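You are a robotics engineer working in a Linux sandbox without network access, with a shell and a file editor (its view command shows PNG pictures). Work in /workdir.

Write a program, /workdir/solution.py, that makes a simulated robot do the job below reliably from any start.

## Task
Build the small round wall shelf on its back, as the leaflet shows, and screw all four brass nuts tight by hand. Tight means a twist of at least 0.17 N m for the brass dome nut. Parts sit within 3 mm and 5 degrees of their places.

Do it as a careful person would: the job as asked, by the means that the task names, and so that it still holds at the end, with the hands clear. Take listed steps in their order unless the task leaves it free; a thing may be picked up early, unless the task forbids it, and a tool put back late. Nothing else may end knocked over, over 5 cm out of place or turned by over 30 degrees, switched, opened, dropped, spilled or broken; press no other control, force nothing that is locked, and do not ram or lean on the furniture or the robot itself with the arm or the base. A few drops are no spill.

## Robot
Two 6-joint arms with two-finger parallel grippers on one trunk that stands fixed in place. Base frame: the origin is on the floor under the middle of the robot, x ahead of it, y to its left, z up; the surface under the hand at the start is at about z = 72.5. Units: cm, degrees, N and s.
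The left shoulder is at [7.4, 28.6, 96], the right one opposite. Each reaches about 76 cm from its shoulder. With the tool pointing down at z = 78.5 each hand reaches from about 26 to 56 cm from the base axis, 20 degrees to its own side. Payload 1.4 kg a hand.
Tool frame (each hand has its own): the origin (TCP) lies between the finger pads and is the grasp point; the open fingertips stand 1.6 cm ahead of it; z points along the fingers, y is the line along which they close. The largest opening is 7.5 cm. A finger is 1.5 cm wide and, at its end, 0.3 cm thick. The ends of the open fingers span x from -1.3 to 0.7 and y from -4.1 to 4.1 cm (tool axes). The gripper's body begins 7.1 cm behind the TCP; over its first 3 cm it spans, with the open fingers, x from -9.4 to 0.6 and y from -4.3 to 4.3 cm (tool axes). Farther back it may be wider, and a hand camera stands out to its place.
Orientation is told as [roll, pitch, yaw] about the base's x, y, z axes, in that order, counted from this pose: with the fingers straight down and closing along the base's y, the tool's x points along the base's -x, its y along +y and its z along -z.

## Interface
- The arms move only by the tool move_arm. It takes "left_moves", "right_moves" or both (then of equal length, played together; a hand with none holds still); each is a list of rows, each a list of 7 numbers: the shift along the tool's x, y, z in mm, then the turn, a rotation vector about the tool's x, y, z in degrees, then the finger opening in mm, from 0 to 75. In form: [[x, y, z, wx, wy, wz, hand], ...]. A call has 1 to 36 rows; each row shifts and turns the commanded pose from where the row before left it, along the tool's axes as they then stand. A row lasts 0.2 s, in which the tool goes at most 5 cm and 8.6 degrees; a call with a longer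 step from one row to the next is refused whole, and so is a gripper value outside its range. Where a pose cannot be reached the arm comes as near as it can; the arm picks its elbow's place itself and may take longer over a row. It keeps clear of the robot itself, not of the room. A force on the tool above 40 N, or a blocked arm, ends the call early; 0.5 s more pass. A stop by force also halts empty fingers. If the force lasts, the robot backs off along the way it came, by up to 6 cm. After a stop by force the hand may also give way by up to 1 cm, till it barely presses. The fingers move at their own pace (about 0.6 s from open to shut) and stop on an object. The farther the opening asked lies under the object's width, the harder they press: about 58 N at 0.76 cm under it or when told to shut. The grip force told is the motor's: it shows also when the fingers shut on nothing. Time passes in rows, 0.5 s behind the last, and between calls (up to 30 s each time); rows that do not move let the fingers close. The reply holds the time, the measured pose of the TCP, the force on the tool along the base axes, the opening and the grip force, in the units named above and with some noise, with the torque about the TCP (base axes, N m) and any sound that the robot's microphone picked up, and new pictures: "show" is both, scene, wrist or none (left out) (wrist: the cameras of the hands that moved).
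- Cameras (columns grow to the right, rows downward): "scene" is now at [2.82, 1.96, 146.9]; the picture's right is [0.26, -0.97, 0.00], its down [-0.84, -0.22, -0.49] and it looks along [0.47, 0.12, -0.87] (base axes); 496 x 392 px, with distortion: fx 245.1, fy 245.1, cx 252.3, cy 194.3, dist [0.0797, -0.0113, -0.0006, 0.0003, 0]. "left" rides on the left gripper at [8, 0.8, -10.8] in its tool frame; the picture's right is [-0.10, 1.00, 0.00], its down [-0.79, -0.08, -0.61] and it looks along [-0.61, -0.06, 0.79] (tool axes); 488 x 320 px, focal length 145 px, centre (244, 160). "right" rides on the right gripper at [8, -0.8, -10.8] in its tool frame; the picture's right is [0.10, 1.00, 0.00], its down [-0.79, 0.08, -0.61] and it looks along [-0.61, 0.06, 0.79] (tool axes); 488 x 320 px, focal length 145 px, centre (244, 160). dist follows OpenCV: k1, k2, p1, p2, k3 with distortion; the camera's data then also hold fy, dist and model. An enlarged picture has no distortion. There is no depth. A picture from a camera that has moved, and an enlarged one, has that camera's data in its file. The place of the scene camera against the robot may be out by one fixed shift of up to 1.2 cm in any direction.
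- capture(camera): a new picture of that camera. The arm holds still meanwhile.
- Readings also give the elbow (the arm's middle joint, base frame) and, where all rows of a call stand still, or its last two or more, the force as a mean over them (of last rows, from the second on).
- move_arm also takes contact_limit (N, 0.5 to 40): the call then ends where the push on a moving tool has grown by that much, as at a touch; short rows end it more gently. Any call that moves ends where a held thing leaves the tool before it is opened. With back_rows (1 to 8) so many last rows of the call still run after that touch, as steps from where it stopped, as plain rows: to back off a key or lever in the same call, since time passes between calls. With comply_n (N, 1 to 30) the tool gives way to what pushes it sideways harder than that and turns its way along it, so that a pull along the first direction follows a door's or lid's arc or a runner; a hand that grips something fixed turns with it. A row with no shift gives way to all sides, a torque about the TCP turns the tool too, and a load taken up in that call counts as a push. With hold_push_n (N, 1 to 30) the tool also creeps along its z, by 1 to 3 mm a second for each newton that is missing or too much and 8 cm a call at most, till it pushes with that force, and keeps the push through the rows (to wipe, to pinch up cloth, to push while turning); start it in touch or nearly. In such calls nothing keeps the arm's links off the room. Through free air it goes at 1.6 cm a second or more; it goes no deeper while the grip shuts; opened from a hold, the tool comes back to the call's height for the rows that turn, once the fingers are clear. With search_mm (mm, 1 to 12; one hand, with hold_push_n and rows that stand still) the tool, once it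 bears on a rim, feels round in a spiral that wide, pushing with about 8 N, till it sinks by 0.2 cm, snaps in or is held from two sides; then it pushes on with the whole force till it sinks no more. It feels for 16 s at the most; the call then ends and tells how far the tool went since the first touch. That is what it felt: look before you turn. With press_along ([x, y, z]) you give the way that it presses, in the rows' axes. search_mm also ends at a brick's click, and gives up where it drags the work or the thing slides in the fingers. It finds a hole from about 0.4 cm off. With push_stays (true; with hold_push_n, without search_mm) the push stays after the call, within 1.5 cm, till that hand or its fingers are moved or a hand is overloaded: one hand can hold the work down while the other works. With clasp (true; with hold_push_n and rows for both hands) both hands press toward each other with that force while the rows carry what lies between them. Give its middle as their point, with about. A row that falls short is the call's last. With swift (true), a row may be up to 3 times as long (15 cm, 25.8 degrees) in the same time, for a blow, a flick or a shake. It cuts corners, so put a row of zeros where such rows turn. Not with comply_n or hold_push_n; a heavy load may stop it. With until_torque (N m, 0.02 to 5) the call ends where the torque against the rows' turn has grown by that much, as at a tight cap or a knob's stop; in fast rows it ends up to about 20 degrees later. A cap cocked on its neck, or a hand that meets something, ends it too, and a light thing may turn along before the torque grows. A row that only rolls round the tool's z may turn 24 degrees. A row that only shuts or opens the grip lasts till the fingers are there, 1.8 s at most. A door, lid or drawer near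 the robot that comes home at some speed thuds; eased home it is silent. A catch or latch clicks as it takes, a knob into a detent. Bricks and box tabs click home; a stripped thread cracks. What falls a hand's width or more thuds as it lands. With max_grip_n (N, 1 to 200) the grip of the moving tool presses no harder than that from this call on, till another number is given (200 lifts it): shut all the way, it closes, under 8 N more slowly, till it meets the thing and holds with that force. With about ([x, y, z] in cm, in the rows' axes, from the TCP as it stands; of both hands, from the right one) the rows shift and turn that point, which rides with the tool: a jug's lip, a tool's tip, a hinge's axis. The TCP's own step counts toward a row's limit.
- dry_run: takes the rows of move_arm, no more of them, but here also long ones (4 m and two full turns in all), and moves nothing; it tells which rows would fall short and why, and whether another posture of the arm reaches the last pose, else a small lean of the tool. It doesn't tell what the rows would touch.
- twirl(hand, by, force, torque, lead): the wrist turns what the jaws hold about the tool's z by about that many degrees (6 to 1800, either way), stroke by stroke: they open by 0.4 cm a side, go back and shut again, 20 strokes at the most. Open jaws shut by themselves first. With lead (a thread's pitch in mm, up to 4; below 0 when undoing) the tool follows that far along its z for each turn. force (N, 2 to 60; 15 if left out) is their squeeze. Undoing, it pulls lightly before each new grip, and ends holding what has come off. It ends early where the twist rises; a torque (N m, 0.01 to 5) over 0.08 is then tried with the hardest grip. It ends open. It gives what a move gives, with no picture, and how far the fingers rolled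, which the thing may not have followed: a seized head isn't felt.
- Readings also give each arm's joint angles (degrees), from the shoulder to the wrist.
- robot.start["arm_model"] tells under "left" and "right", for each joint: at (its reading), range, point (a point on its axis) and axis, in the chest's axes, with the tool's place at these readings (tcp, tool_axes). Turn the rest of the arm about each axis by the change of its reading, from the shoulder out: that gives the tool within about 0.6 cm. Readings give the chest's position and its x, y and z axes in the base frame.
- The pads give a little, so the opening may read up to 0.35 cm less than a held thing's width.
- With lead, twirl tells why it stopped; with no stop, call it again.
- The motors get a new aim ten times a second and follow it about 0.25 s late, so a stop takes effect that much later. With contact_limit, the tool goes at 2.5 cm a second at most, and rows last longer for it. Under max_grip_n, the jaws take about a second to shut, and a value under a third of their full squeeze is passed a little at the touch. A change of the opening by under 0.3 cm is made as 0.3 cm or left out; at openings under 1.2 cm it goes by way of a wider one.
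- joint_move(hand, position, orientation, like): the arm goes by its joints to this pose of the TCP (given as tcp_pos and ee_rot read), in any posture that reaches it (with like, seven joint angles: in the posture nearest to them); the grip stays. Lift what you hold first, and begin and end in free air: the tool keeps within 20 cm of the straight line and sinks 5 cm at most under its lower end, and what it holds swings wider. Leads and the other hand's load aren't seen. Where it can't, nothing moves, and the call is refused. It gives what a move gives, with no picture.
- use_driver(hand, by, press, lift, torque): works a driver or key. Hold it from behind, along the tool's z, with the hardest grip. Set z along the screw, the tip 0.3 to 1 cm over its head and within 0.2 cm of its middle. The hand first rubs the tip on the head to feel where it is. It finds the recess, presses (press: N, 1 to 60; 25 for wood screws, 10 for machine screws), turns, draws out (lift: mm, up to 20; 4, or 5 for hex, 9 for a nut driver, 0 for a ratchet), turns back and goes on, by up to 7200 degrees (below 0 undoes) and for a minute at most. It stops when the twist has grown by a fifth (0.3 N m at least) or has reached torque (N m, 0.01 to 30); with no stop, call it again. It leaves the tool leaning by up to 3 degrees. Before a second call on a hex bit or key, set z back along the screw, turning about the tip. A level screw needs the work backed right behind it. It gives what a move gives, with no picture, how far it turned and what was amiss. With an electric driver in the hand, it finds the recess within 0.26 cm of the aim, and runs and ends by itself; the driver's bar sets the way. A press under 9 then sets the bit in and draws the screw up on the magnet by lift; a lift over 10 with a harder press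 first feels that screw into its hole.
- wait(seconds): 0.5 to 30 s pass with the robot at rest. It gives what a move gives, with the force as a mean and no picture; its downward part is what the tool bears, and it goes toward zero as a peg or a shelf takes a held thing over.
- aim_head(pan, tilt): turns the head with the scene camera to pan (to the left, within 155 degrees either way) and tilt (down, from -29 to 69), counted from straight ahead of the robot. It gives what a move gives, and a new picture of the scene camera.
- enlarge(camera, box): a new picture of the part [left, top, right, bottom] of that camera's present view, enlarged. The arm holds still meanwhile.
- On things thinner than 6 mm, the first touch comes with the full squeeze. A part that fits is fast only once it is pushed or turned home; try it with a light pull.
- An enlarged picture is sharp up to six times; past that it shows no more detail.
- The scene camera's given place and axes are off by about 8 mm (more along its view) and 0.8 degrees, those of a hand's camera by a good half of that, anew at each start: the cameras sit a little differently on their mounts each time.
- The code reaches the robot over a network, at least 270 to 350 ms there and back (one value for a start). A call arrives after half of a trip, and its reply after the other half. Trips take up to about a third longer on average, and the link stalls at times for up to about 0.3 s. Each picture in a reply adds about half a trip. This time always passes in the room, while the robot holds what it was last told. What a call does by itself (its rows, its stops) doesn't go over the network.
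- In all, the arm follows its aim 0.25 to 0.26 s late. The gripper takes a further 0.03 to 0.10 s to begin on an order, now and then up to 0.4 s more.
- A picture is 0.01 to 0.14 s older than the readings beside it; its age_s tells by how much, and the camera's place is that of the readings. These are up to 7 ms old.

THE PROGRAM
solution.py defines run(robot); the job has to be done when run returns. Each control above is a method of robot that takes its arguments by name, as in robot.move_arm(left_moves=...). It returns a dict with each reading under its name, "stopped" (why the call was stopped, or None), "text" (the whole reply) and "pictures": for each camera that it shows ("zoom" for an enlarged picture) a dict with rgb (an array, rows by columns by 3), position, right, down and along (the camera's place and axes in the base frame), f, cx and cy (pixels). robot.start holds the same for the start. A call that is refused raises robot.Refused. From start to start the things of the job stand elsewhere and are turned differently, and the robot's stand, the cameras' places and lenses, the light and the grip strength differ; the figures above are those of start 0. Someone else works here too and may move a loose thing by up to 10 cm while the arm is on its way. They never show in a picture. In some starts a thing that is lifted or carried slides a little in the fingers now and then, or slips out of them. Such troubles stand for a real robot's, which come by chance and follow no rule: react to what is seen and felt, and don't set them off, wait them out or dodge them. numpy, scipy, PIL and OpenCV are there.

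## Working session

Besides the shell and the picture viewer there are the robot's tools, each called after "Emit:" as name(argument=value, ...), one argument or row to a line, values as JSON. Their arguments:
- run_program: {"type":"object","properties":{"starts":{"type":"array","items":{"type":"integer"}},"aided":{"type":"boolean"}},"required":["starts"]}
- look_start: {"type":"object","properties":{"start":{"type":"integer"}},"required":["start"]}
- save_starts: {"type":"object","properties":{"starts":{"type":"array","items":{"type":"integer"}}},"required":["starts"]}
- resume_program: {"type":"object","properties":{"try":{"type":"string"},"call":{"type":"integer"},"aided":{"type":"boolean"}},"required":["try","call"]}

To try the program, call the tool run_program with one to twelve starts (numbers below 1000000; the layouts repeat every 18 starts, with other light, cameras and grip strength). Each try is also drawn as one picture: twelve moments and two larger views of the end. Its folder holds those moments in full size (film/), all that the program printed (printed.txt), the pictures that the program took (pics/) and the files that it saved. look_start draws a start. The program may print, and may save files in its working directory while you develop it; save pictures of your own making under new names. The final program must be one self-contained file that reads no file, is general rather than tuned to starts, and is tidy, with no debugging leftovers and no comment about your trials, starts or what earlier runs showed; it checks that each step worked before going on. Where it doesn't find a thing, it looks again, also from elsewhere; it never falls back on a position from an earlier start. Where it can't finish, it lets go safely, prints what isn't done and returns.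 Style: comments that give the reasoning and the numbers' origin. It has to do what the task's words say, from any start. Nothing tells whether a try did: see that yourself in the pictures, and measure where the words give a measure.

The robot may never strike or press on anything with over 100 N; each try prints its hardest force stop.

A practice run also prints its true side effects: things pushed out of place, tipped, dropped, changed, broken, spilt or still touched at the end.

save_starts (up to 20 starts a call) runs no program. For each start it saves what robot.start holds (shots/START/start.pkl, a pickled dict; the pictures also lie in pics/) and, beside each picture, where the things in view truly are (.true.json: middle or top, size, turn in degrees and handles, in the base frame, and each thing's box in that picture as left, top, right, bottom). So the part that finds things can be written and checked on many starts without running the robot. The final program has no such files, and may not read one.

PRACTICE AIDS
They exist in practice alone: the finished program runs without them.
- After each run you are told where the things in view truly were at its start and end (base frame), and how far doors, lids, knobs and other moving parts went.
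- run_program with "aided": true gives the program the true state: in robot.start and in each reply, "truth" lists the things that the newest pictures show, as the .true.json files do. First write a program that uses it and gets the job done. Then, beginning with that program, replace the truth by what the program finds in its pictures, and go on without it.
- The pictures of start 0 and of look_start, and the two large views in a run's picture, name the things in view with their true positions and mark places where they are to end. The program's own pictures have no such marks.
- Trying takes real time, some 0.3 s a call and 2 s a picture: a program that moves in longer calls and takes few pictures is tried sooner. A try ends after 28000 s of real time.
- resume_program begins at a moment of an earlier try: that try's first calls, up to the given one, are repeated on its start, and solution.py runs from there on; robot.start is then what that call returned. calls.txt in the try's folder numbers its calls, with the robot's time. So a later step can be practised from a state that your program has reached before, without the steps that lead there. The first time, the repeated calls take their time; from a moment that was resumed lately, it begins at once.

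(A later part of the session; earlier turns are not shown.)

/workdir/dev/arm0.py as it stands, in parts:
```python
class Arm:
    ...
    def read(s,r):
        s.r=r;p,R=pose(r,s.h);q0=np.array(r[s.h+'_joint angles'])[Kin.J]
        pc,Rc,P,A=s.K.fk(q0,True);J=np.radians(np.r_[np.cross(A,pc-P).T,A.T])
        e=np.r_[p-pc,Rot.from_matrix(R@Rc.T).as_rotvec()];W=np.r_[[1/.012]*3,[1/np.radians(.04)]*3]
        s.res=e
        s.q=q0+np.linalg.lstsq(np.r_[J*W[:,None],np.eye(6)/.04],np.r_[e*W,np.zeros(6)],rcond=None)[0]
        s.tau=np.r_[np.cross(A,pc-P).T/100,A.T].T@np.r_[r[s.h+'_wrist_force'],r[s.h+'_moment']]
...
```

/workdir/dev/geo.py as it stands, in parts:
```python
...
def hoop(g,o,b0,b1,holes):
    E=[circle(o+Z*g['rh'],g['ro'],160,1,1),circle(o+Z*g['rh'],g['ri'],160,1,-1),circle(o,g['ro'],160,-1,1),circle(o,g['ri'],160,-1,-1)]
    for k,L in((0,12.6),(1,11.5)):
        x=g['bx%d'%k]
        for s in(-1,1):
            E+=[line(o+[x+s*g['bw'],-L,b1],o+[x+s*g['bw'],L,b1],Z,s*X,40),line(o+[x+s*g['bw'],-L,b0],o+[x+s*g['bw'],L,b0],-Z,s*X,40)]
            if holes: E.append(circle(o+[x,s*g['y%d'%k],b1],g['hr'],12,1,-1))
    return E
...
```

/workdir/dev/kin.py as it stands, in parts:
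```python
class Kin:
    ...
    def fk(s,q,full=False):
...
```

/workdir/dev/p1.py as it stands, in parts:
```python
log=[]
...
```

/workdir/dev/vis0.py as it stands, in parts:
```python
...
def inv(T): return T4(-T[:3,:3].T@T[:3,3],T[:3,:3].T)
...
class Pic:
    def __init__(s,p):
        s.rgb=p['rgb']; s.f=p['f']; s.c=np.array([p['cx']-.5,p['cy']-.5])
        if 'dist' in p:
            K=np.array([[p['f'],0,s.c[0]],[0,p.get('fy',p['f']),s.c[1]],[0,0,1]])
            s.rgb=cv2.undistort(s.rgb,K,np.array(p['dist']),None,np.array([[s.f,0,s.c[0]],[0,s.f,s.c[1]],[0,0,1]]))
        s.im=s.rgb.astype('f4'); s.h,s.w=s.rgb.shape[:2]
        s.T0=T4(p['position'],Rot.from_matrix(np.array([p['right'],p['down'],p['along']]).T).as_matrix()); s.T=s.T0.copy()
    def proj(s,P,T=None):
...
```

```bash
mkdir -p /workdir/src; cd /workdir; cat > src/10_geometry.py <<'E'
"""Builds the small round wall shelf: two planks, four spacers, the front hoop, four nuts.

The holes are only 1.5 mm wider than the rods, while the arms are soft and their
readings are out by millimetres and degrees. So every fit is steered by sight:
edge models of the parts are fitted to enlarged pictures, which gives the parts'
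places and the hands' true poses, and the joints are then nudged into line.

Units are cm and degrees. Poses are 4 x 4 matrices in the base frame. A twist is a
shift (cm) and a turn (radians) about a pose's own origin, along the base's axes.
"""
import cv2
import numpy as np
from scipy.spatial.transform import Rotation

X, Y, Z = np.eye(3)
DEG = np.pi / 180


class Trouble(Exception):
    """A step that cannot be finished."""


# ---------------------------------------------------------------- poses

def unit(v):
    return v / np.maximum(np.linalg.norm(v, axis=-1, keepdims=True), 1e-9)


def turn(vector):
    """The rotation matrix of a rotation vector in radians."""
    return cv2.Rodrigues(np.asarray(vector, float))[0]


def turn_vector(R):
    return Rotation.from_matrix(R).as_rotvec()


def pose(position=(0, 0, 0), R=np.eye(3)):
    T = np.eye(4)
    T[:3, :3], T[:3, 3] = R, position
    return T


def inverse(T):
    return pose(-T[:3, :3].T @ T[:3, 3], T[:3, :3].T)


def apply(T, points):
    return np.asarray(points, float) @ T[:3, :3].T + T[:3, 3]


def twisted(T, twist):
    return pose(T[:3, 3] + twist[:3], turn(twist[3:]) @ T[:3, :3])


def twist_between(start, end):
    return np.r_[end[:3, 3] - start[:3, 3], turn_vector(end[:3, :3] @ start[:3, :3].T)]


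def shifted(T, shift):
    return pose(T[:3, 3] + shift, T[:3, :3])


def heading(T):
    """The direction of a pose's x axis seen from above, in degrees."""
    return np.arctan2(T[1, 0], T[0, 0]) / DEG


def upright(position, yaw=0.0):
    return pose(position, turn(Z * yaw * DEG))


def spread(shift, angle):
    """The covariance of a twist with these deviations (cm, degrees; one or three of each)."""
    return np.diag(np.r_[np.ones(3) * shift, np.ones(3) * angle * DEG] ** 2)


def sliding(shift, angle):
    """The covariance of a thing that may slide and turn on its level support."""
    return spread([shift, shift, 1e-3], [1e-3, 1e-3, angle])


FINGERS_DOWN = np.diag([-1.0, 1.0, -1.0])


def hand_axes(yaw, lean):
    """Tool axes with the fingers leaning `lean` degrees from straight down toward `yaw`.

    The lean is about the closing line, so the pads stay upright and so does what they hold.
    """
    return turn(Z * yaw * DEG) @ turn(-Y * lean * DEG) @ FINGERS_DOWN


# ---------------------------------------------------------------- the parts' shapes
# Sizes as measured in pictures from many sides. A part's origin is the middle of its underside.

RING_OUTER, RING_INNER, HOOP_THICK = 15.44, 14.59, 0.82
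BAR_X, BAR_HALF = (5.0, -7.0), 0.76             # the long bar and the short bar
ROD_Y, ROD_RADIUS, ROD_TOP = (11.2, 9.4), 0.29, 13.6
HOLE_RADIUS = 0.375
PLANK_HALF, PLANK_THICK, PLANK_HIGH = (13.1, 11.9), 1.39, 10.0
SPACER_RADIUS, SPACER_HIGH, SPACER_BORE = 0.8, 1.0, 0.37
NUT_RADIUS, NUT_SIDE, NUT_HIGH = 1.22, 1.3, 1.7
BOARD_HALF, BOARD_THICK = (17.0, 47.0), 0.9
FRONT_HOOP_REST = 1.77                          # height of the blocks under the front hoop
TABLE_Z = 72.5                                  # from the robot's description
RODS = [(bar, side) for bar in (0, 1) for side in (-1, 1)]


def rod_foot(rod):
    bar, side = rod
    return np.array([BAR_X[bar], side * ROD_Y[bar], 0.0])


SAMPLE = 0.2    # spacing of the points along a modelled edge


def straight_edge(a, b, face_1, face_2, trim=0.12):
    """Edge points as rows of (point, tangent, one face's normal, the other's).

    A normal's length is its face's width: a face too thin to resolve blurs the edge.
    """
    a, b = np.asarray(a, float), np.asarray(b, float)
    length = np.linalg.norm(b - a)
    along = np.linspace(trim, length - trim, max(2, int(length / SAMPLE)))
    points = a + along[:, None] * unit(b - a)
    return np.stack(np.broadcast_arrays(points, unit(b - a), face_1, face_2), 1)


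def round_edge(centre, radius, face_1, face_2):
    """A level circular edge; each face's normal is given as (outward, upward)."""
    count = max(28, int(2 * np.pi * radius / SAMPLE))
    angle = (np.arange(count) + 0.5) * 2 * np.pi / count
    out = np.stack([np.cos(angle), np.sin(angle), 0 * angle], 1)
    return np.stack([centre + radius * out, np.cross(Z, out),
                     face_1[0] * out + face_1[1] * Z, face_2[0] * out + face_2[1] * Z], 1)


def box_edges(low, high):
    size, edges = np.subtract(high, low), []
    for k in range(3):
        i, j = (k + 1) % 3, (k + 2) % 3
        for side_i in (0, 1):
            for side_j in (0, 1):
                a = low + np.eye(3)[i] * size[i] * side_i + np.eye(3)[j] * size[j] * side_j
                edges.append(straight_edge(a, a + np.eye(3)[k] * size[k],
                                           np.eye(3)[i] * (2 * side_i - 1) * size[j],
                                           np.eye(3)[j] * (2 * side_j - 1) * size[i]))
    return edges


def box_solid(low, high, inset=0.03):
    """A convex solid as planes (A, b) with A p <= b inside; the inset spares its own edges."""
    return np.r_[np.eye(3), -np.eye(3)], np.r_[high, np.negative(low)] - inset


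def post_solid(foot, radius, height):
    angle = np.arange(12) * np.pi / 6
    A = np.r_[np.stack([np.cos(angle), np.sin(angle), 0 * angle], 1), [Z, -Z]]
    return A, A @ foot + np.r_[np.full(12, 0.93 * radius), height - 0.03, -0.03]


def placed(solid, T):
    A = solid[0] @ T[:3, :3].T
    return A, solid[1] + A @ T[:3, 3]


class Shape:
    """Fixed edges, upright cylinders (foot, radius, height) and the solids that hide things."""

    def __init__(self, edges, solids=(), posts=(), ring=False):
        self.edges, self.solids, self.posts, self.ring = np.concatenate(edges), solids, posts, ring

    def edges_from(self, eye):
        """All edges as seen from a point: a cylinder's outline moves with the eye."""
        edges = [self.edges]
        for foot, radius, height in self.posts:
            to_eye = (eye - foot) * [1, 1, 0]
            near = min(radius / max(np.linalg.norm(to_eye), 1e-3), 1.0)
            to_eye = unit(to_eye)
            for side in (-1, 1):
                a = foot + radius * (near * to_eye + side * np.sqrt(1 - near ** 2) * np.cross(Z, to_eye))
                edges.append(straight_edge(a, a + height * Z, 4 * radius * to_eye, -to_eye))
        return np.concatenate(edges)


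def hoop_shape(holes):
    wide, edges, solids = RING_OUTER - RING_INNER, [], []
    for z, up in ((HOOP_THICK, wide), (0, -wide)):
        edges.append(round_edge(z * Z, RING_OUTER, (0, up), (HOOP_THICK, 0)))
        inner = round_edge(z * Z, RING_INNER, (0, up), (-HOOP_THICK, 0))
        edges.append(inner[np.abs(inner[:, 0, :1] - BAR_X).min(1) > BAR_HALF + 0.2])
    for x in BAR_X:
        half = np.sqrt(RING_INNER ** 2 - (abs(x) + BAR_HALF) ** 2)
        low, high = np.array([x - BAR_HALF, -half, 0]), np.array([x + BAR_HALF, half, HOOP_THICK])
        edges += box_edges(low, high)[4:8]      # the four that run along the bar
        solids.append(box_solid(low, high))
    if holes:
        edges += [round_edge(rod_foot(rod) + HOOP_THICK * Z, HOLE_RADIUS, (0, 1), (0, 1)) for rod in RODS]
    return Shape(edges, solids, ring=True)


def rod_shape(rod):
    foot = rod_foot(rod) + HOOP_THICK * Z
    height = ROD_TOP - HOOP_THICK
    return Shape([round_edge(foot + (height - 0.06) * Z, ROD_RADIUS - 0.03, (0, 1), (0, 1))],
                 [post_solid(foot, ROD_RADIUS, height - 0.06)], [(foot, ROD_RADIUS, height)])


def plank_shape(bar):
    """The plank runs along its own y, as it does on the hoop."""
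    high = np.array([PLANK_THICK / 2, PLANK_HALF[bar], PLANK_HIGH])
    low = high * [-1, -1, 0]
    holes = [round_edge([0, side * ROD_Y[bar], PLANK_HIGH], HOLE_RADIUS, (0, 1), (0, 1)) for side in (-1, 1)]
    return Shape(box_edges(low, high) + holes, [box_solid(low, high)])


def spacer_shape():
    wall, foot = SPACER_RADIUS - SPACER_BORE, np.zeros(3)
    return Shape([round_edge(SPACER_HIGH * Z, SPACER_RADIUS, (0, wall), (SPACER_HIGH, 0)),
                  round_edge(foot, SPACER_RADIUS, (0, -wall), (SPACER_HIGH, 0)),
                  round_edge(SPACER_HIGH * Z, SPACER_BORE, (0, 1), (0, 1))],
                 [post_solid(foot, SPACER_RADIUS, SPACER_HIGH)], [(foot, SPACER_RADIUS, SPACER_HIGH)])


def nut_shape():
    foot = np.zeros(3)
    return Shape([round_edge(NUT_SIDE * Z, NUT_RADIUS, (0.6, 0.8), (NUT_SIDE, 0)),
                  round_edge(foot, NUT_RADIUS, (0, -1), (NUT_SIDE, 0))],
                 [post_solid(foot, NUT_RADIUS, NUT_SIDE)], [(foot, NUT_RADIUS, NUT_SIDE)])


def board_shape():
    """Only the outline of the job board's top face, which holds its origin."""
    high = np.r_[BOARD_HALF, 0.0]
    edges = np.concatenate(box_edges(-high - BOARD_THICK * Z, high))
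    return Shape([edges[edges[:, 0, 2] > -0.01]])


# A finger's outline as its hand camera sees it: (tool x, distance out from the pad, tool z).
FINGER = np.array([[0.6, 0, 1.6], [-0.38, 0, 1.68], [-1.62, 0, 0.4], [-3.57, 0, -2.8],
                   [0.6, 0.3, 1.69], [0.58, 0.78, -1.04], [0.53, 2.18, -4.3]])
FINGER_LINES = ((0, 1), (1, 2), (2, 3), (4, 5), (5, 6), (0, 4))
FINGERTIP = 1.65    # how far the fingers reach past the TCP


def fingers_shape(width):
    corners = [(FINGER + Y * width / 2) * [1, side, 1] for side in (-1, 1)]
    toward_camera = np.array([3.0, 0, -4.0])
    return Shape([straight_edge(c[a], c[b], toward_camera, toward_camera, 0.08)
                  for c in corners for a, b in FINGER_LINES])


def gripper_solids(width):
    """The fingers, the gripper's body and its motor, a little oversize, in the tool's frame."""
    solids = [box_solid([-9.6, -6.6, -11.5], [0.9, 6.6, -6.0]), box_solid([-8, -3.6, -22], [-0.8, 3.6, -11])]
    for side in (-1, 1):
        for z_low, z_high, thick, flare in ((-1.0, 1.85, 0.95, 0.18), (-7.0, -1.0, 0.95, 0.43)):
            A = np.array([X, Z, -Z, -side * Y, [0, side, flare], [-1, 0, 0.62]])
            solids.append((A, np.array([0.72, z_high, -z_low, 0.06 - width / 2,
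                                        width / 2 + thick - flare, 2.05])))
    return solids
E
cat > src/20_vision.py <<'E'


# ---------------------------------------------------------------- seeing

class Frame:
    """A pose that pictures can improve, with the covariance of its twist."""

    def __init__(self, T, cov=None):
        self.T, self.cov = T.copy(), cov


class Body:
    """A shape that rides on a frame; parts that move together share one."""

    def __init__(self, shape, frame, offset=np.eye(4)):
        self.shape, self.frame, self.offset = shape, frame, offset

    @property
    def T(self):
        return self.frame.T @ self.offset


def camera_pose(data):
    axes = np.array([data["right"], data["down"], data["along"]], float).T
    return pose(data["position"], Rotation.from_matrix(axes).as_matrix())


class Picture:
    """An undistorted picture from a camera that sits at `mount` on `frame`."""

    def __init__(self, data, frame, mount=np.eye(4), blockers=()):
        self.image = data["rgb"].astype(np.float32)
        self.size = np.array(self.image.shape[1::-1])
        self.f, self.centre = data["f"], np.array([data["cx"], data["cy"]]) - 0.5
        self.frame, self.mount, self.blockers = frame, mount, list(blockers)

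    @property
    def T(self):
        return self.frame.T @ self.mount

    def project(self, points):
        p = apply(inverse(self.T), points)
        return self.f * p[..., :2] / np.maximum(p[..., 2:], 1e-3) + self.centre

    def slope(self, points):
        """How each point's pixel moves when the point does: 2 x 3 a point."""
        R = self.T[:3, :3]
        p = apply(inverse(self.T), points)
        return self.f / p[:, 2, None, None] * (R.T[:2] - (p[:, :2] / p[:, 2:])[:, :, None] * R[:, 2])

    def on_level(self, pixel, z):
        """The point at height z that shows at this pixel."""
        ray = self.T[:3, :3] @ np.r_[(np.asarray(pixel) - self.centre) / self.f, 1.0]
        return self.T[:3, 3] + ray * (z - self.T[2, 3]) / ray[2]

    def sample(self, pixels, image=None):
        pixels = np.asarray(pixels, np.float32)
        return cv2.remap(self.image if image is None else image, pixels[..., 0], pixels[..., 1],
                         cv2.INTER_LINEAR, borderMode=cv2.BORDER_REPLICATE)

    def edge_field(self, blur):
        """Edge strength by direction (as a doubled angle), less its wider mean so that grain counts little."""
        smooth = cv2.GaussianBlur(self.image, (0, 0), 0.8)
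        gx, gy = cv2.Sobel(smooth, -1, 1, 0) / 8, cv2.Sobel(smooth, -1, 0, 1) / 8
        xx, xy, yy = (gx * gx).mean(2), (gx * gy).mean(2), (gy * gy).mean(2)
        strength = np.sqrt(xx + yy) + 1e-3
        field = np.dstack([xx - yy, 2 * xy]) / (strength * (strength + 8))[..., None]
        return cv2.GaussianBlur(field, (0, 0), blur) - 0.6 * cv2.GaussianBlur(field, (0, 0), 3 * blur + 2)

    def nearest_edges(self, pixels, normals, reach):
        """For each point, how far along its normal the likeliest edge lies, and how strong it is."""
        steps = np.arange(-reach - 3, reach + 3.01, 0.5)
        line = pixels[:, None] + steps[:, None] * normals[:, None]
        beside = normals[:, None, ::-1] * [1, -1]
        profile = sum(self.sample(line + k * beside) for k in (-1, 0, 1)) / 3
        taps = np.arange(-5, 6) * 0.5
        kernel = taps * np.exp(-taps ** 2)
        slope = cv2.filter2D(profile, -1, (kernel / (kernel @ taps))[None].astype(np.float32))
        strength, steps = np.sqrt((slope[:, 5:-5] ** 2).mean(2)), steps[6:-6]
        left, middle, right = strength[:, :-2], strength[:, 1:-1], strength[:, 2:]
        peaks = (middle >= left) & (middle > right) & (middle > 2.5)
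        merit = peaks * np.sqrt(middle) * np.exp(-2 * (steps / reach) ** 2)
        best = np.arange(len(pixels)), merit.argmax(1)
        a, b, c = left[best], middle[best], right[best]
        return steps[best[1]] + 0.25 * (a - c) / np.minimum(a - 2 * b + c, -1e-6), b * peaks[best]


def hidden(eye, points, solids, rings):
    """Which points a solid or a hoop's ring hides from the eye."""
    rays, out = points - eye, np.zeros(len(points), bool)
    for A, b in solids:
        speed = rays @ A.T
        with np.errstate(divide="ignore", invalid="ignore"):
            meets = (b - A @ eye) / speed
        out |= np.where(speed < 0, meets, 0).max(1).clip(0) < np.where(speed >= 0, meets, 1).min(1).clip(max=1)
    for T in rings:
        start, rays = apply(inverse(T), eye), (points - eye) @ T[:3, :3]
        for z in (0.1, HOOP_THICK - 0.1):
            share = (z - start[2]) / np.where(abs(rays[:, 2]) < 1e-6, 1e-6, rays[:, 2])
            radius = np.linalg.norm(start[:2] + share[:, None] * rays[:, :2], axis=1)
            out |= (share > 0) & (share < 0.998) & (radius > RING_INNER + 0.02) & (radius < RING_OUTER - 0.02)
    return out


class Outline:
    """The edge points of one body that one picture should show."""

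    def __init__(self, picture, body, others):
        self.picture, self.body = picture, body
        eye = apply(inverse(body.T), picture.T[:3, 3])
        edges = body.shape.edges_from(eye)
        points = apply(body.T, edges[:, 0])
        depth = apply(inverse(picture.T), points)[:, 2].clip(1e-3)
        pixels = picture.project(points)
        view = unit(eye - edges[:, 0])
        facing = np.einsum("nfk,nk->nf", unit(edges[:, 2:]), view)
        widths = np.einsum("nfk,nk->nf", edges[:, 2:], view) * (picture.f / depth)[:, None]
        # Edges under 4 px apart run together; points closer than 3 px tell nothing new.
        weight = np.where(widths > 0.7, widths / 4, 1).min(1).clip(0.15, 1) ** 2 * (widths.max(1) / 3).clip(0, 1)
        spaced = np.arange(len(edges)) * 0.618 % 1 < SAMPLE * picture.f / depth / 3
        keep = np.flatnonzero(spaced & (facing.max(1) > 0.1) & (depth > 2)
                              & (pixels > 4).all(1) & (pixels < picture.size - 5).all(1))
        solids = picture.blockers + [placed(s, b.T) for b in others for s in b.shape.solids]
        keep = keep[~hidden(picture.T[:3, 3], points[keep], solids, [b.T for b in others if b.shape.ring])]
        self.edges, self.weight = edges[keep], weight[keep]

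    def place(self):
        """The points in the base frame, their pixels and the edge's normal in the picture."""
        points = apply(self.body.T, self.edges[:, 0])
        along = np.einsum("nij,nj->ni", self.picture.slope(points), self.edges[:, 1] @ self.body.T[:3, :3].T)
        return points, self.picture.project(points), unit(along)[:, ::-1] * [1, -1]

    def jacobian(self, points, free):
        """How the pixels move with the twists of the free frames."""
        slope = self.picture.slope(points)
        J = np.zeros((len(points), 2, 6 * len(free)))
        for k, frame in enumerate(free):
            sign = (frame is self.body.frame) - (frame is self.picture.frame)
            if sign:
                lever = (points - frame.T[:3, 3])[:, None]
                J[:, :, 6 * k:6 * k + 6] = sign * np.concatenate([slope, np.cross(lever, slope)], 2)
        return J


def outlines(pictures, bodies, others=()):
    found = [Outline(picture, body, [*bodies, *others]) for picture in pictures for body in bodies]
    return [outline for outline in found if len(outline.edges) > 2]


def joint_covariance(frames):
    cov = np.zeros((6 * len(frames),) * 2)
    for k, frame in enumerate(frames):
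        cov[6 * k:6 * k + 6, 6 * k:6 * k + 6] = frame.cov
    return cov


def coarse_fit(pictures, bodies, free, others):
    """Draws poses from the frames' uncertainty and closes in on those that lie best on edges."""
    seen = outlines(pictures, bodies, others)
    if not seen:
        return
    stride = 1 + sum(len(o.edges) for o in seen) // 600
    views = []
    for picture in pictures:
        parts = []
        for outline in (o for o in seen if o.picture is picture):
            points, pixels, n = (a[::stride] for a in outline.place())
            direction = np.stack([n[:, 0] ** 2 - n[:, 1] ** 2, 2 * n[:, 0] * n[:, 1]], 1)
            parts.append((pixels, outline.jacobian(points, free), direction))
        if parts:
            views.append((picture, *map(np.concatenate, zip(*parts))))
    random = np.random.default_rng(0)
    mean, cov = np.zeros(6 * len(free)), joint_covariance(free)
    prior = np.linalg.inv(cov)
    for _ in range(9):
        twists = mean + random.standard_normal((900, len(mean))) @ np.linalg.cholesky(cov).T
        score, widest = 0, 0
        for picture, pixels, J, direction in views:
            moves = (twists @ J.reshape(-1, len(mean)).T).reshape(len(twists), -1, 2)
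            scatter = moves.std(0).mean()
            widest = max(widest, scatter)
            field = picture.edge_field(np.clip(scatter / 4, 1.0, 5.0))
            score = score + np.einsum("cnk,nk->c", picture.sample(pixels + moves, field), direction)
        score -= 0.01 * np.ptp(score) * np.einsum("ci,ij,cj->c", twists, prior, twists) / 2
        best = twists[np.argsort(-score)[:30]]
        mean, cov = best[:10].mean(0), 0.7 * np.cov(best.T) + 0.12 * cov
        if widest < 1.5:
            break
    for k, frame in enumerate(free):
        frame.T = twisted(frame.T, mean[6 * k:6 * k + 6])


def fit(pictures, bodies, free, others=(), coarse=True):
    """Moves the free frames till the bodies' edges lie on the pictures' edges.

    `others` only hide things. Returns for each body the share of its edge points
    that found an edge within a pixel, and how many points there were.
    """
    starts, prior = [frame.T for frame in free], np.linalg.inv(joint_covariance(free))
    if coarse and free:
        coarse_fit(pictures, bodies, free, others)
    information, seen = prior, []
    for number, reach in enumerate((5, 3.5, 2.5, 2, 2) if free else (2,)):
        if number in (0, 2):
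            seen = outlines(pictures, bodies, others)
        for outline in seen:
            _, pixels, normals = outline.place()
            offset, outline.strength = outline.picture.nearest_edges(pixels, normals, reach)
            outline.found = pixels + offset[:, None] * normals
        for _ in range(3 if free else 0):
            information = prior.copy()
            pull = prior @ np.concatenate([twist_between(f.T, T) for f, T in zip(free, starts)])
            for outline in seen:
                points, pixels, normals = outline.place()
                J = np.einsum("ni,nij->nj", normals, outline.jacobian(points, free))
                miss = ((outline.found - pixels) * normals).sum(1)
                # Neighbouring points err alike, so each counts as if it were 1.4 px uncertain.
                weight = 0.5 * outline.weight * (outline.strength / 15).clip(0, 1)
                weight /= 1 + (miss / (0.25 * reach)) ** 2
                information += J.T @ (J * weight[:, None])
                pull += J.T @ (miss * weight)
            step = np.linalg.solve(information, pull)
            for k, frame in enumerate(free):
                frame.T = twisted(frame.T, step[6 * k:6 * k + 6])
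    cov = np.linalg.inv(information)
    for k, frame in enumerate(free):
        frame.cov = cov[6 * k:6 * k + 6, 6 * k:6 * k + 6]
    hits = {body: [] for body in bodies}
    for outline in seen:
        _, pixels, normals = outline.place()
        miss = ((outline.found - pixels) * normals).sum(1)
        hits[outline.body].extend((abs(miss) < 1) & (outline.strength > 3.5))
    return {body: (np.mean(hit) if hit else 0.0, len(hit)) for body, hit in hits.items()}


def support(result, bodies):
    """The share of the edge points of these bodies that a fit found."""
    return sum(result[b][0] * result[b][1] for b in bodies) / max(sum(result[b][1] for b in bodies), 1)


def search_level(picture, shape, z, centre, half, yaws, count=1):
    """The best poses of a shape standing at height z within `half` (x, y) of a centre."""
    field = picture.edge_field(max(1.0, 0.4 * picture.f / np.linalg.norm(picture.T[:3, 3] - np.r_[centre, z])))
    grid = np.stack(np.meshgrid(np.arange(-half[0], half[0], 0.7), np.arange(-half[1], half[1], 0.7), [0]), -1)
    grid, found = grid.reshape(-1, 3), []
    for yaw in yaws:
        body = Body(shape, Frame(upright(np.r_[centre, z], yaw)))
        outline = Outline(picture, body, [body])
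        if len(outline.edges) < 10:
            continue
        points, _, n = (a[::1 + len(outline.edges) // 130] for a in outline.place())
        direction = np.stack([n[:, 0] ** 2 - n[:, 1] ** 2, 2 * n[:, 0] * n[:, 1]], 1)
        pixels = picture.project(points + grid[:, None])
        inside = ((pixels > 0) & (pixels < picture.size - 1)).all(2)
        score = (np.einsum("cnk,nk->cn", picture.sample(pixels, field), direction) * inside).mean(1)
        found += [(score[k], shifted(body.T, grid[k])) for k in np.argsort(-score)[:60]]
    best = []
    for _, T in sorted(found, key=lambda item: -item[0]):
        if all(np.linalg.norm(T[:3, 3] - other[:3, 3]) > 4 for other in best):
            best.append(T)
    return best[:count]


def view_box(data, T, points, margin):
    """The box of a camera's plain picture that holds these points with a margin (cm) round them."""
    p = apply(inverse(T), points)
    p[:, 2] = p[:, 2].clip(2)
    flat = p[:, :2] / p[:, 2:]
    k = data.get("dist", (0, 0))
    radius = (flat ** 2).sum(1, keepdims=True).clip(max=3)
    pixels = data["f"] * flat * (1 + k[0] * radius + k[1] * radius ** 2) + [data["cx"], data["cy"]]
    size = np.array(data["rgb"].shape[1::-1], float)
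    pad = margin * data["f"] / p[:, 2:]
    low, high = (pixels - pad).min(0).clip(0, size), (pixels + pad).max(0).clip(0, size)
    half = size / 2 * np.clip(((high - low) / size).max(), 1 / 6, 1)    # sharp up to six times
    middle = np.clip((low + high) / 2, half, size - half)
    return [int(round(v)) for v in (*(middle - half), *(middle + half))]
E
python3 - <<'E'
import sys,pickle; sys.path.insert(0,'/workdir/dev')
import os; os.chdir('/workdir')
from vis0 import *
exec(open('dev/kin.py').read())
np.set_printoptions(precision=2,suppress=True,linewidth=200)
L=pickle.load(open('runs/008_start0/log.pkl','rb'));K=Kin(L[0][1],'right')
M=[l for l in L if l[0]=='mv' and l[1]=='right']
Fs=[];E=[]
for m in M:
    p,R,P,A=K.fk(m[3],True);J=np.r_[np.cross(A,p-P).T/100,A.T];W=np.linalg.solve(J.T,m[4])
    Fs.append(np.r_[J[:3,:3].T@W[:3],J[3:,3:].T@W[3:]]);E.append(m[2]-m[3])
Fs=np.array(Fs);E=np.array(E)
for j in range(6):
    c=np.polyfit(E[:,j],Fs[:,j],1);print(j,c[0]*57.3,c[1]/c[0],np.std(Fs[:,j]-np.polyval(c,E[:,j]))/c[0],E[:,j].std())
E
```

```text
0 -45.83066104701656 0.012514684019498007 -0.35630415396117365 0.23844838289654804
1 8.253679964989649 1.0226893866029823 7.088781943669476 1.279213197745293
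2 -87.99330708656443 -0.010511355250226806 -0.9278459934493218 0.8049373805804659
3 -5.163588145986137 -0.0741163113464739 -0.3703077263649747 0.6710822134710615
4 -5.614502439294029 -0.017234473836050968 -0.26272669590144637 0.5601261368320124
5 -5.116972316210026 -0.034910196555838116 -0.32114669177187094 0.5889509229735193
```

```bash
cd /workdir; ls; ls src dev runs; wc -l src/* dev/*.py
```

```text
dev
pics
runs
shots
solution.py
src
start0
dev:
arm0.py
base.py
cal.pkl
cal.py
cal2.py
cal3.py
fing.py
g.pkl
geo.py
geo2.py
kin.py
m.png
m2.png
mont.py
p1.py
reach.py
vis0.py

runs:
002_start0
003_start0
004_start0
005_start0
006_start0
007_start0
008_start0
009_start0
010_start0

src:
10_geometry.py
20_vision.py
  262 src/10_geometry.py
  277 src/20_vision.py
   26 dev/arm0.py
   32 dev/base.py
   14 dev/cal.py
   11 dev/cal2.py
   21 dev/cal3.py
   39 dev/fing.py
   76 dev/geo.py
   45 dev/geo2.py
   26 dev/kin.py
   12 dev/mont.py
   30 dev/p1.py
   17 dev/reach.py
   60 dev/vis0.py
  948 total
```

```bash
cd /workdir; cat src/10_geometry.py
```

```text
"""Builds the small round wall shelf: two planks, four spacers, the front hoop, four nuts.

The holes are only 1.5 mm wider than the rods, while the arms are soft and their
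readings are out by millimetres and degrees. So every fit is steered by sight:
edge models of the parts are fitted to enlarged pictures, which gives the parts'
places and the hands' true poses, and the joints are then nudged into line.

Units are cm and degrees. Poses are 4 x 4 matrices in the base frame. A twist is a
shift (cm) and a turn (radians) about a pose's own origin, along the base's axes.
"""
import cv2
import numpy as np
from scipy.spatial.transform import Rotation

X, Y, Z = np.eye(3)
DEG = np.pi / 180


class Trouble(Exception):
    """A step that cannot be finished."""


# ---------------------------------------------------------------- poses

def unit(v):
    return v / np.maximum(np.linalg.norm(v, axis=-1, keepdims=True), 1e-9)


def turn(vector):
    """The rotation matrix of a rotation vector in radians."""
    return cv2.Rodrigues(np.asarray(vector, float))[0]


def turn_vector(R):
    return Rotation.from_matrix(R).as_rotvec()


def pose(position=(0, 0, 0), R=np.eye(3)):
    T = np.eye(4)
    T[:3, :3], T[:3, 3] = R, position
    return T


def inverse(T):
    return pose(-T[:3, :3].T @ T[:3, 3], T[:3, :3].T)


def apply(T, points):
    return np.asarray(points, float) @ T[:3, :3].T + T[:3, 3]


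def twisted(T, twist):
    return pose(T[:3, 3] + twist[:3], turn(twist[3:]) @ T[:3, :3])


def twist_between(start, end):
    return np.r_[end[:3, 3] - start[:3, 3], turn_vector(end[:3, :3] @ start[:3, :3].T)]


def shifted(T, shift):
    return pose(T[:3, 3] + shift, T[:3, :3])


def heading(T):
    """The direction of a pose's x axis seen from above, in degrees."""
    return np.arctan2(T[1, 0], T[0, 0]) / DEG


def upright(position, yaw=0.0):
    return pose(position, turn(Z * yaw * DEG))


def spread(shift, angle):
    """The covariance of a twist with these deviations (cm, degrees; one or three of each)."""
    return np.diag(np.r_[np.ones(3) * shift, np.ones(3) * angle * DEG] ** 2)


def sliding(shift, angle):
    """The covariance of a thing that may slide and turn on its level support."""
    return spread([shift, shift, 1e-3], [1e-3, 1e-3, angle])


FINGERS_DOWN = np.diag([-1.0, 1.0, -1.0])


def hand_axes(yaw, lean):
    """Tool axes with the fingers leaning `lean` degrees from straight down toward `yaw`.

    The lean is about the closing line, so the pads stay upright and so does what they hold.
    """
    return turn(Z * yaw * DEG) @ turn(-Y * lean * DEG) @ FINGERS_DOWN


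# ---------------------------------------------------------------- the parts' shapes
# Sizes as measured in pictures from many sides. A part's origin is the middle of its underside.

RING_OUTER, RING_INNER, HOOP_THICK = 15.44, 14.59, 0.82
BAR_X, BAR_HALF = (5.0, -7.0), 0.76             # the long bar and the short bar
ROD_Y, ROD_RADIUS, ROD_TOP = (11.2, 9.4), 0.29, 13.6
HOLE_RADIUS = 0.375
PLANK_HALF, PLANK_THICK, PLANK_HIGH = (13.1, 11.9), 1.39, 10.0
SPACER_RADIUS, SPACER_HIGH, SPACER_BORE = 0.8, 1.0, 0.37
NUT_RADIUS, NUT_SIDE, NUT_HIGH = 1.22, 1.3, 1.7
BOARD_HALF, BOARD_THICK = (17.0, 47.0), 0.9
FRONT_HOOP_REST = 1.77                          # height of the blocks under the front hoop
TABLE_Z = 72.5                                  # from the robot's description
RODS = [(bar, side) for bar in (0, 1) for side in (-1, 1)]


def rod_foot(rod):
    bar, side = rod
    return np.array([BAR_X[bar], side * ROD_Y[bar], 0.0])


SAMPLE = 0.2    # spacing of the points along a modelled edge


def straight_edge(a, b, face_1, face_2, trim=0.12):
    """Edge points as rows of (point, tangent, one face's normal, the other's).

    A normal's length is its face's width: a face too thin to resolve blurs the edge.
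    """
    a, b = np.asarray(a, float), np.asarray(b, float)
    length = np.linalg.norm(b - a)
    along = np.linspace(trim, length - trim, max(2, int(length / SAMPLE)))
    points = a + along[:, None] * unit(b - a)
    return np.stack(np.broadcast_arrays(points, unit(b - a), face_1, face_2), 1)


def round_edge(centre, radius, face_1, face_2):
    """A level circular edge; each face's normal is given as (outward, upward)."""
    count = max(28, int(2 * np.pi * radius / SAMPLE))
    angle = (np.arange(count) + 0.5) * 2 * np.pi / count
    out = np.stack([np.cos(angle), np.sin(angle), 0 * angle], 1)
    return np.stack([centre + radius * out, np.cross(Z, out),
                     face_1[0] * out + face_1[1] * Z, face_2[0] * out + face_2[1] * Z], 1)


def box_edges(low, high):
    size, edges = np.subtract(high, low), []
    for k in range(3):
        i, j = (k + 1) % 3, (k + 2) % 3
        for side_i in (0, 1):
            for side_j in (0, 1):
                a = low + np.eye(3)[i] * size[i] * side_i + np.eye(3)[j] * size[j] * side_j
                edges.append(straight_edge(a, a + np.eye(3)[k] * size[k],
                                           np.eye(3)[i] * (2 * side_i - 1) * size[j],
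                                           np.eye(3)[j] * (2 * side_j - 1) * size[i]))
    return edges


def box_solid(low, high, inset=0.03):
    """A convex solid as planes (A, b) with A p <= b inside; the inset spares its own edges."""
    return np.r_[np.eye(3), -np.eye(3)], np.r_[high, np.negative(low)] - inset


def post_solid(foot, radius, height):
    angle = np.arange(12) * np.pi / 6
    A = np.r_[np.stack([np.cos(angle), np.sin(angle), 0 * angle], 1), [Z, -Z]]
    return A, A @ foot + np.r_[np.full(12, 0.93 * radius), height - 0.03, -0.03]


def placed(solid, T):
    A = solid[0] @ T[:3, :3].T
    return A, solid[1] + A @ T[:3, 3]


class Shape:
    """Fixed edges, upright cylinders (foot, radius, height) and the solids that hide things."""

    def __init__(self, edges, solids=(), posts=(), ring=False):
        self.edges, self.solids, self.posts, self.ring = np.concatenate(edges), solids, posts, ring

    def edges_from(self, eye):
        """All edges as seen from a point: a cylinder's outline moves with the eye."""
        edges = [self.edges]
        for foot, radius, height in self.posts:
            to_eye = (eye - foot) * [1, 1, 0]
            near = min(radius / max(np.linalg.norm(to_eye), 1e-3), 1.0)
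            to_eye = unit(to_eye)
            for side in (-1, 1):
                a = foot + radius * (near * to_eye + side * np.sqrt(1 - near ** 2) * np.cross(Z, to_eye))
                edges.append(straight_edge(a, a + height * Z, 4 * radius * to_eye, -to_eye))
        return np.concatenate(edges)


def hoop_shape(holes):
    wide, edges, solids = RING_OUTER - RING_INNER, [], []
    for z, up in ((HOOP_THICK, wide), (0, -wide)):
        edges.append(round_edge(z * Z, RING_OUTER, (0, up), (HOOP_THICK, 0)))
        inner = round_edge(z * Z, RING_INNER, (0, up), (-HOOP_THICK, 0))
        edges.append(inner[np.abs(inner[:, 0, :1] - BAR_X).min(1) > BAR_HALF + 0.2])
    for x in BAR_X:
        half = np.sqrt(RING_INNER ** 2 - (abs(x) + BAR_HALF) ** 2)
        low, high = np.array([x - BAR_HALF, -half, 0]), np.array([x + BAR_HALF, half, HOOP_THICK])
        edges += box_edges(low, high)[4:8]      # the four that run along the bar
        solids.append(box_solid(low, high))
    if holes:
        edges += [round_edge(rod_foot(rod) + HOOP_THICK * Z, HOLE_RADIUS, (0, 1), (0, 1)) for rod in RODS]
    return Shape(edges, solids, ring=True)


def rod_shape(rod):
    foot = rod_foot(rod) + HOOP_THICK * Z
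    height = ROD_TOP - HOOP_THICK
    return Shape([round_edge(foot + (height - 0.06) * Z, ROD_RADIUS - 0.03, (0, 1), (0, 1))],
                 [post_solid(foot, ROD_RADIUS, height - 0.06)], [(foot, ROD_RADIUS, height)])


def plank_shape(bar):
    """The plank runs along its own y, as it does on the hoop."""
    high = np.array([PLANK_THICK / 2, PLANK_HALF[bar], PLANK_HIGH])
    low = high * [-1, -1, 0]
    holes = [round_edge([0, side * ROD_Y[bar], PLANK_HIGH], HOLE_RADIUS, (0, 1), (0, 1)) for side in (-1, 1)]
    return Shape(box_edges(low, high) + holes, [box_solid(low, high)])


def spacer_shape():
    wall, foot = SPACER_RADIUS - SPACER_BORE, np.zeros(3)
    return Shape([round_edge(SPACER_HIGH * Z, SPACER_RADIUS, (0, wall), (SPACER_HIGH, 0)),
                  round_edge(foot, SPACER_RADIUS, (0, -wall), (SPACER_HIGH, 0)),
                  round_edge(SPACER_HIGH * Z, SPACER_BORE, (0, 1), (0, 1))],
                 [post_solid(foot, SPACER_RADIUS, SPACER_HIGH)], [(foot, SPACER_RADIUS, SPACER_HIGH)])


def nut_shape():
    foot = np.zeros(3)
    return Shape([round_edge(NUT_SIDE * Z, NUT_RADIUS, (0.6, 0.8), (NUT_SIDE, 0)),
                  round_edge(foot, NUT_RADIUS, (0, -1), (NUT_SIDE, 0))],
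                 [post_solid(foot, NUT_RADIUS, NUT_SIDE)], [(foot, NUT_RADIUS, NUT_SIDE)])


def board_shape():
    """Only the outline of the job board's top face, which holds its origin."""
    high = np.r_[BOARD_HALF, 0.0]
    edges = np.concatenate(box_edges(-high - BOARD_THICK * Z, high))
    return Shape([edges[edges[:, 0, 2] > -0.01]])


# A finger's outline as its hand camera sees it: (tool x, distance out from the pad, tool z).
FINGER = np.array([[0.6, 0, 1.6], [-0.38, 0, 1.68], [-1.62, 0, 0.4], [-3.57, 0, -2.8],
                   [0.6, 0.3, 1.69], [0.58, 0.78, -1.04], [0.53, 2.18, -4.3]])
FINGER_LINES = ((0, 1), (1, 2), (2, 3), (4, 5), (5, 6), (0, 4))
FINGERTIP = 1.65    # how far the fingers reach past the TCP


def fingers_shape(width):
    corners = [(FINGER + Y * width / 2) * [1, side, 1] for side in (-1, 1)]
    toward_camera = np.array([3.0, 0, -4.0])
    return Shape([straight_edge(c[a], c[b], toward_camera, toward_camera, 0.08)
                  for c in corners for a, b in FINGER_LINES])


def gripper_solids(width):
    """The fingers, the gripper's body and its motor, a little oversize, in the tool's frame."""
    solids = [box_solid([-9.6, -6.6, -11.5], [0.9, 6.6, -6.0]), box_solid([-8, -3.6, -22], [-0.8, 3.6, -11])]
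    for side in (-1, 1):
        for z_low, z_high, thick, flare in ((-1.0, 1.85, 0.95, 0.18), (-7.0, -1.0, 0.95, 0.43)):
            A = np.array([X, Z, -Z, -side * Y, [0, side, flare], [-1, 0, 0.62]])
            solids.append((A, np.array([0.72, z_high, -z_low, 0.06 - width / 2,
                                        width / 2 + thick - flare, 2.05])))
    return solids
```

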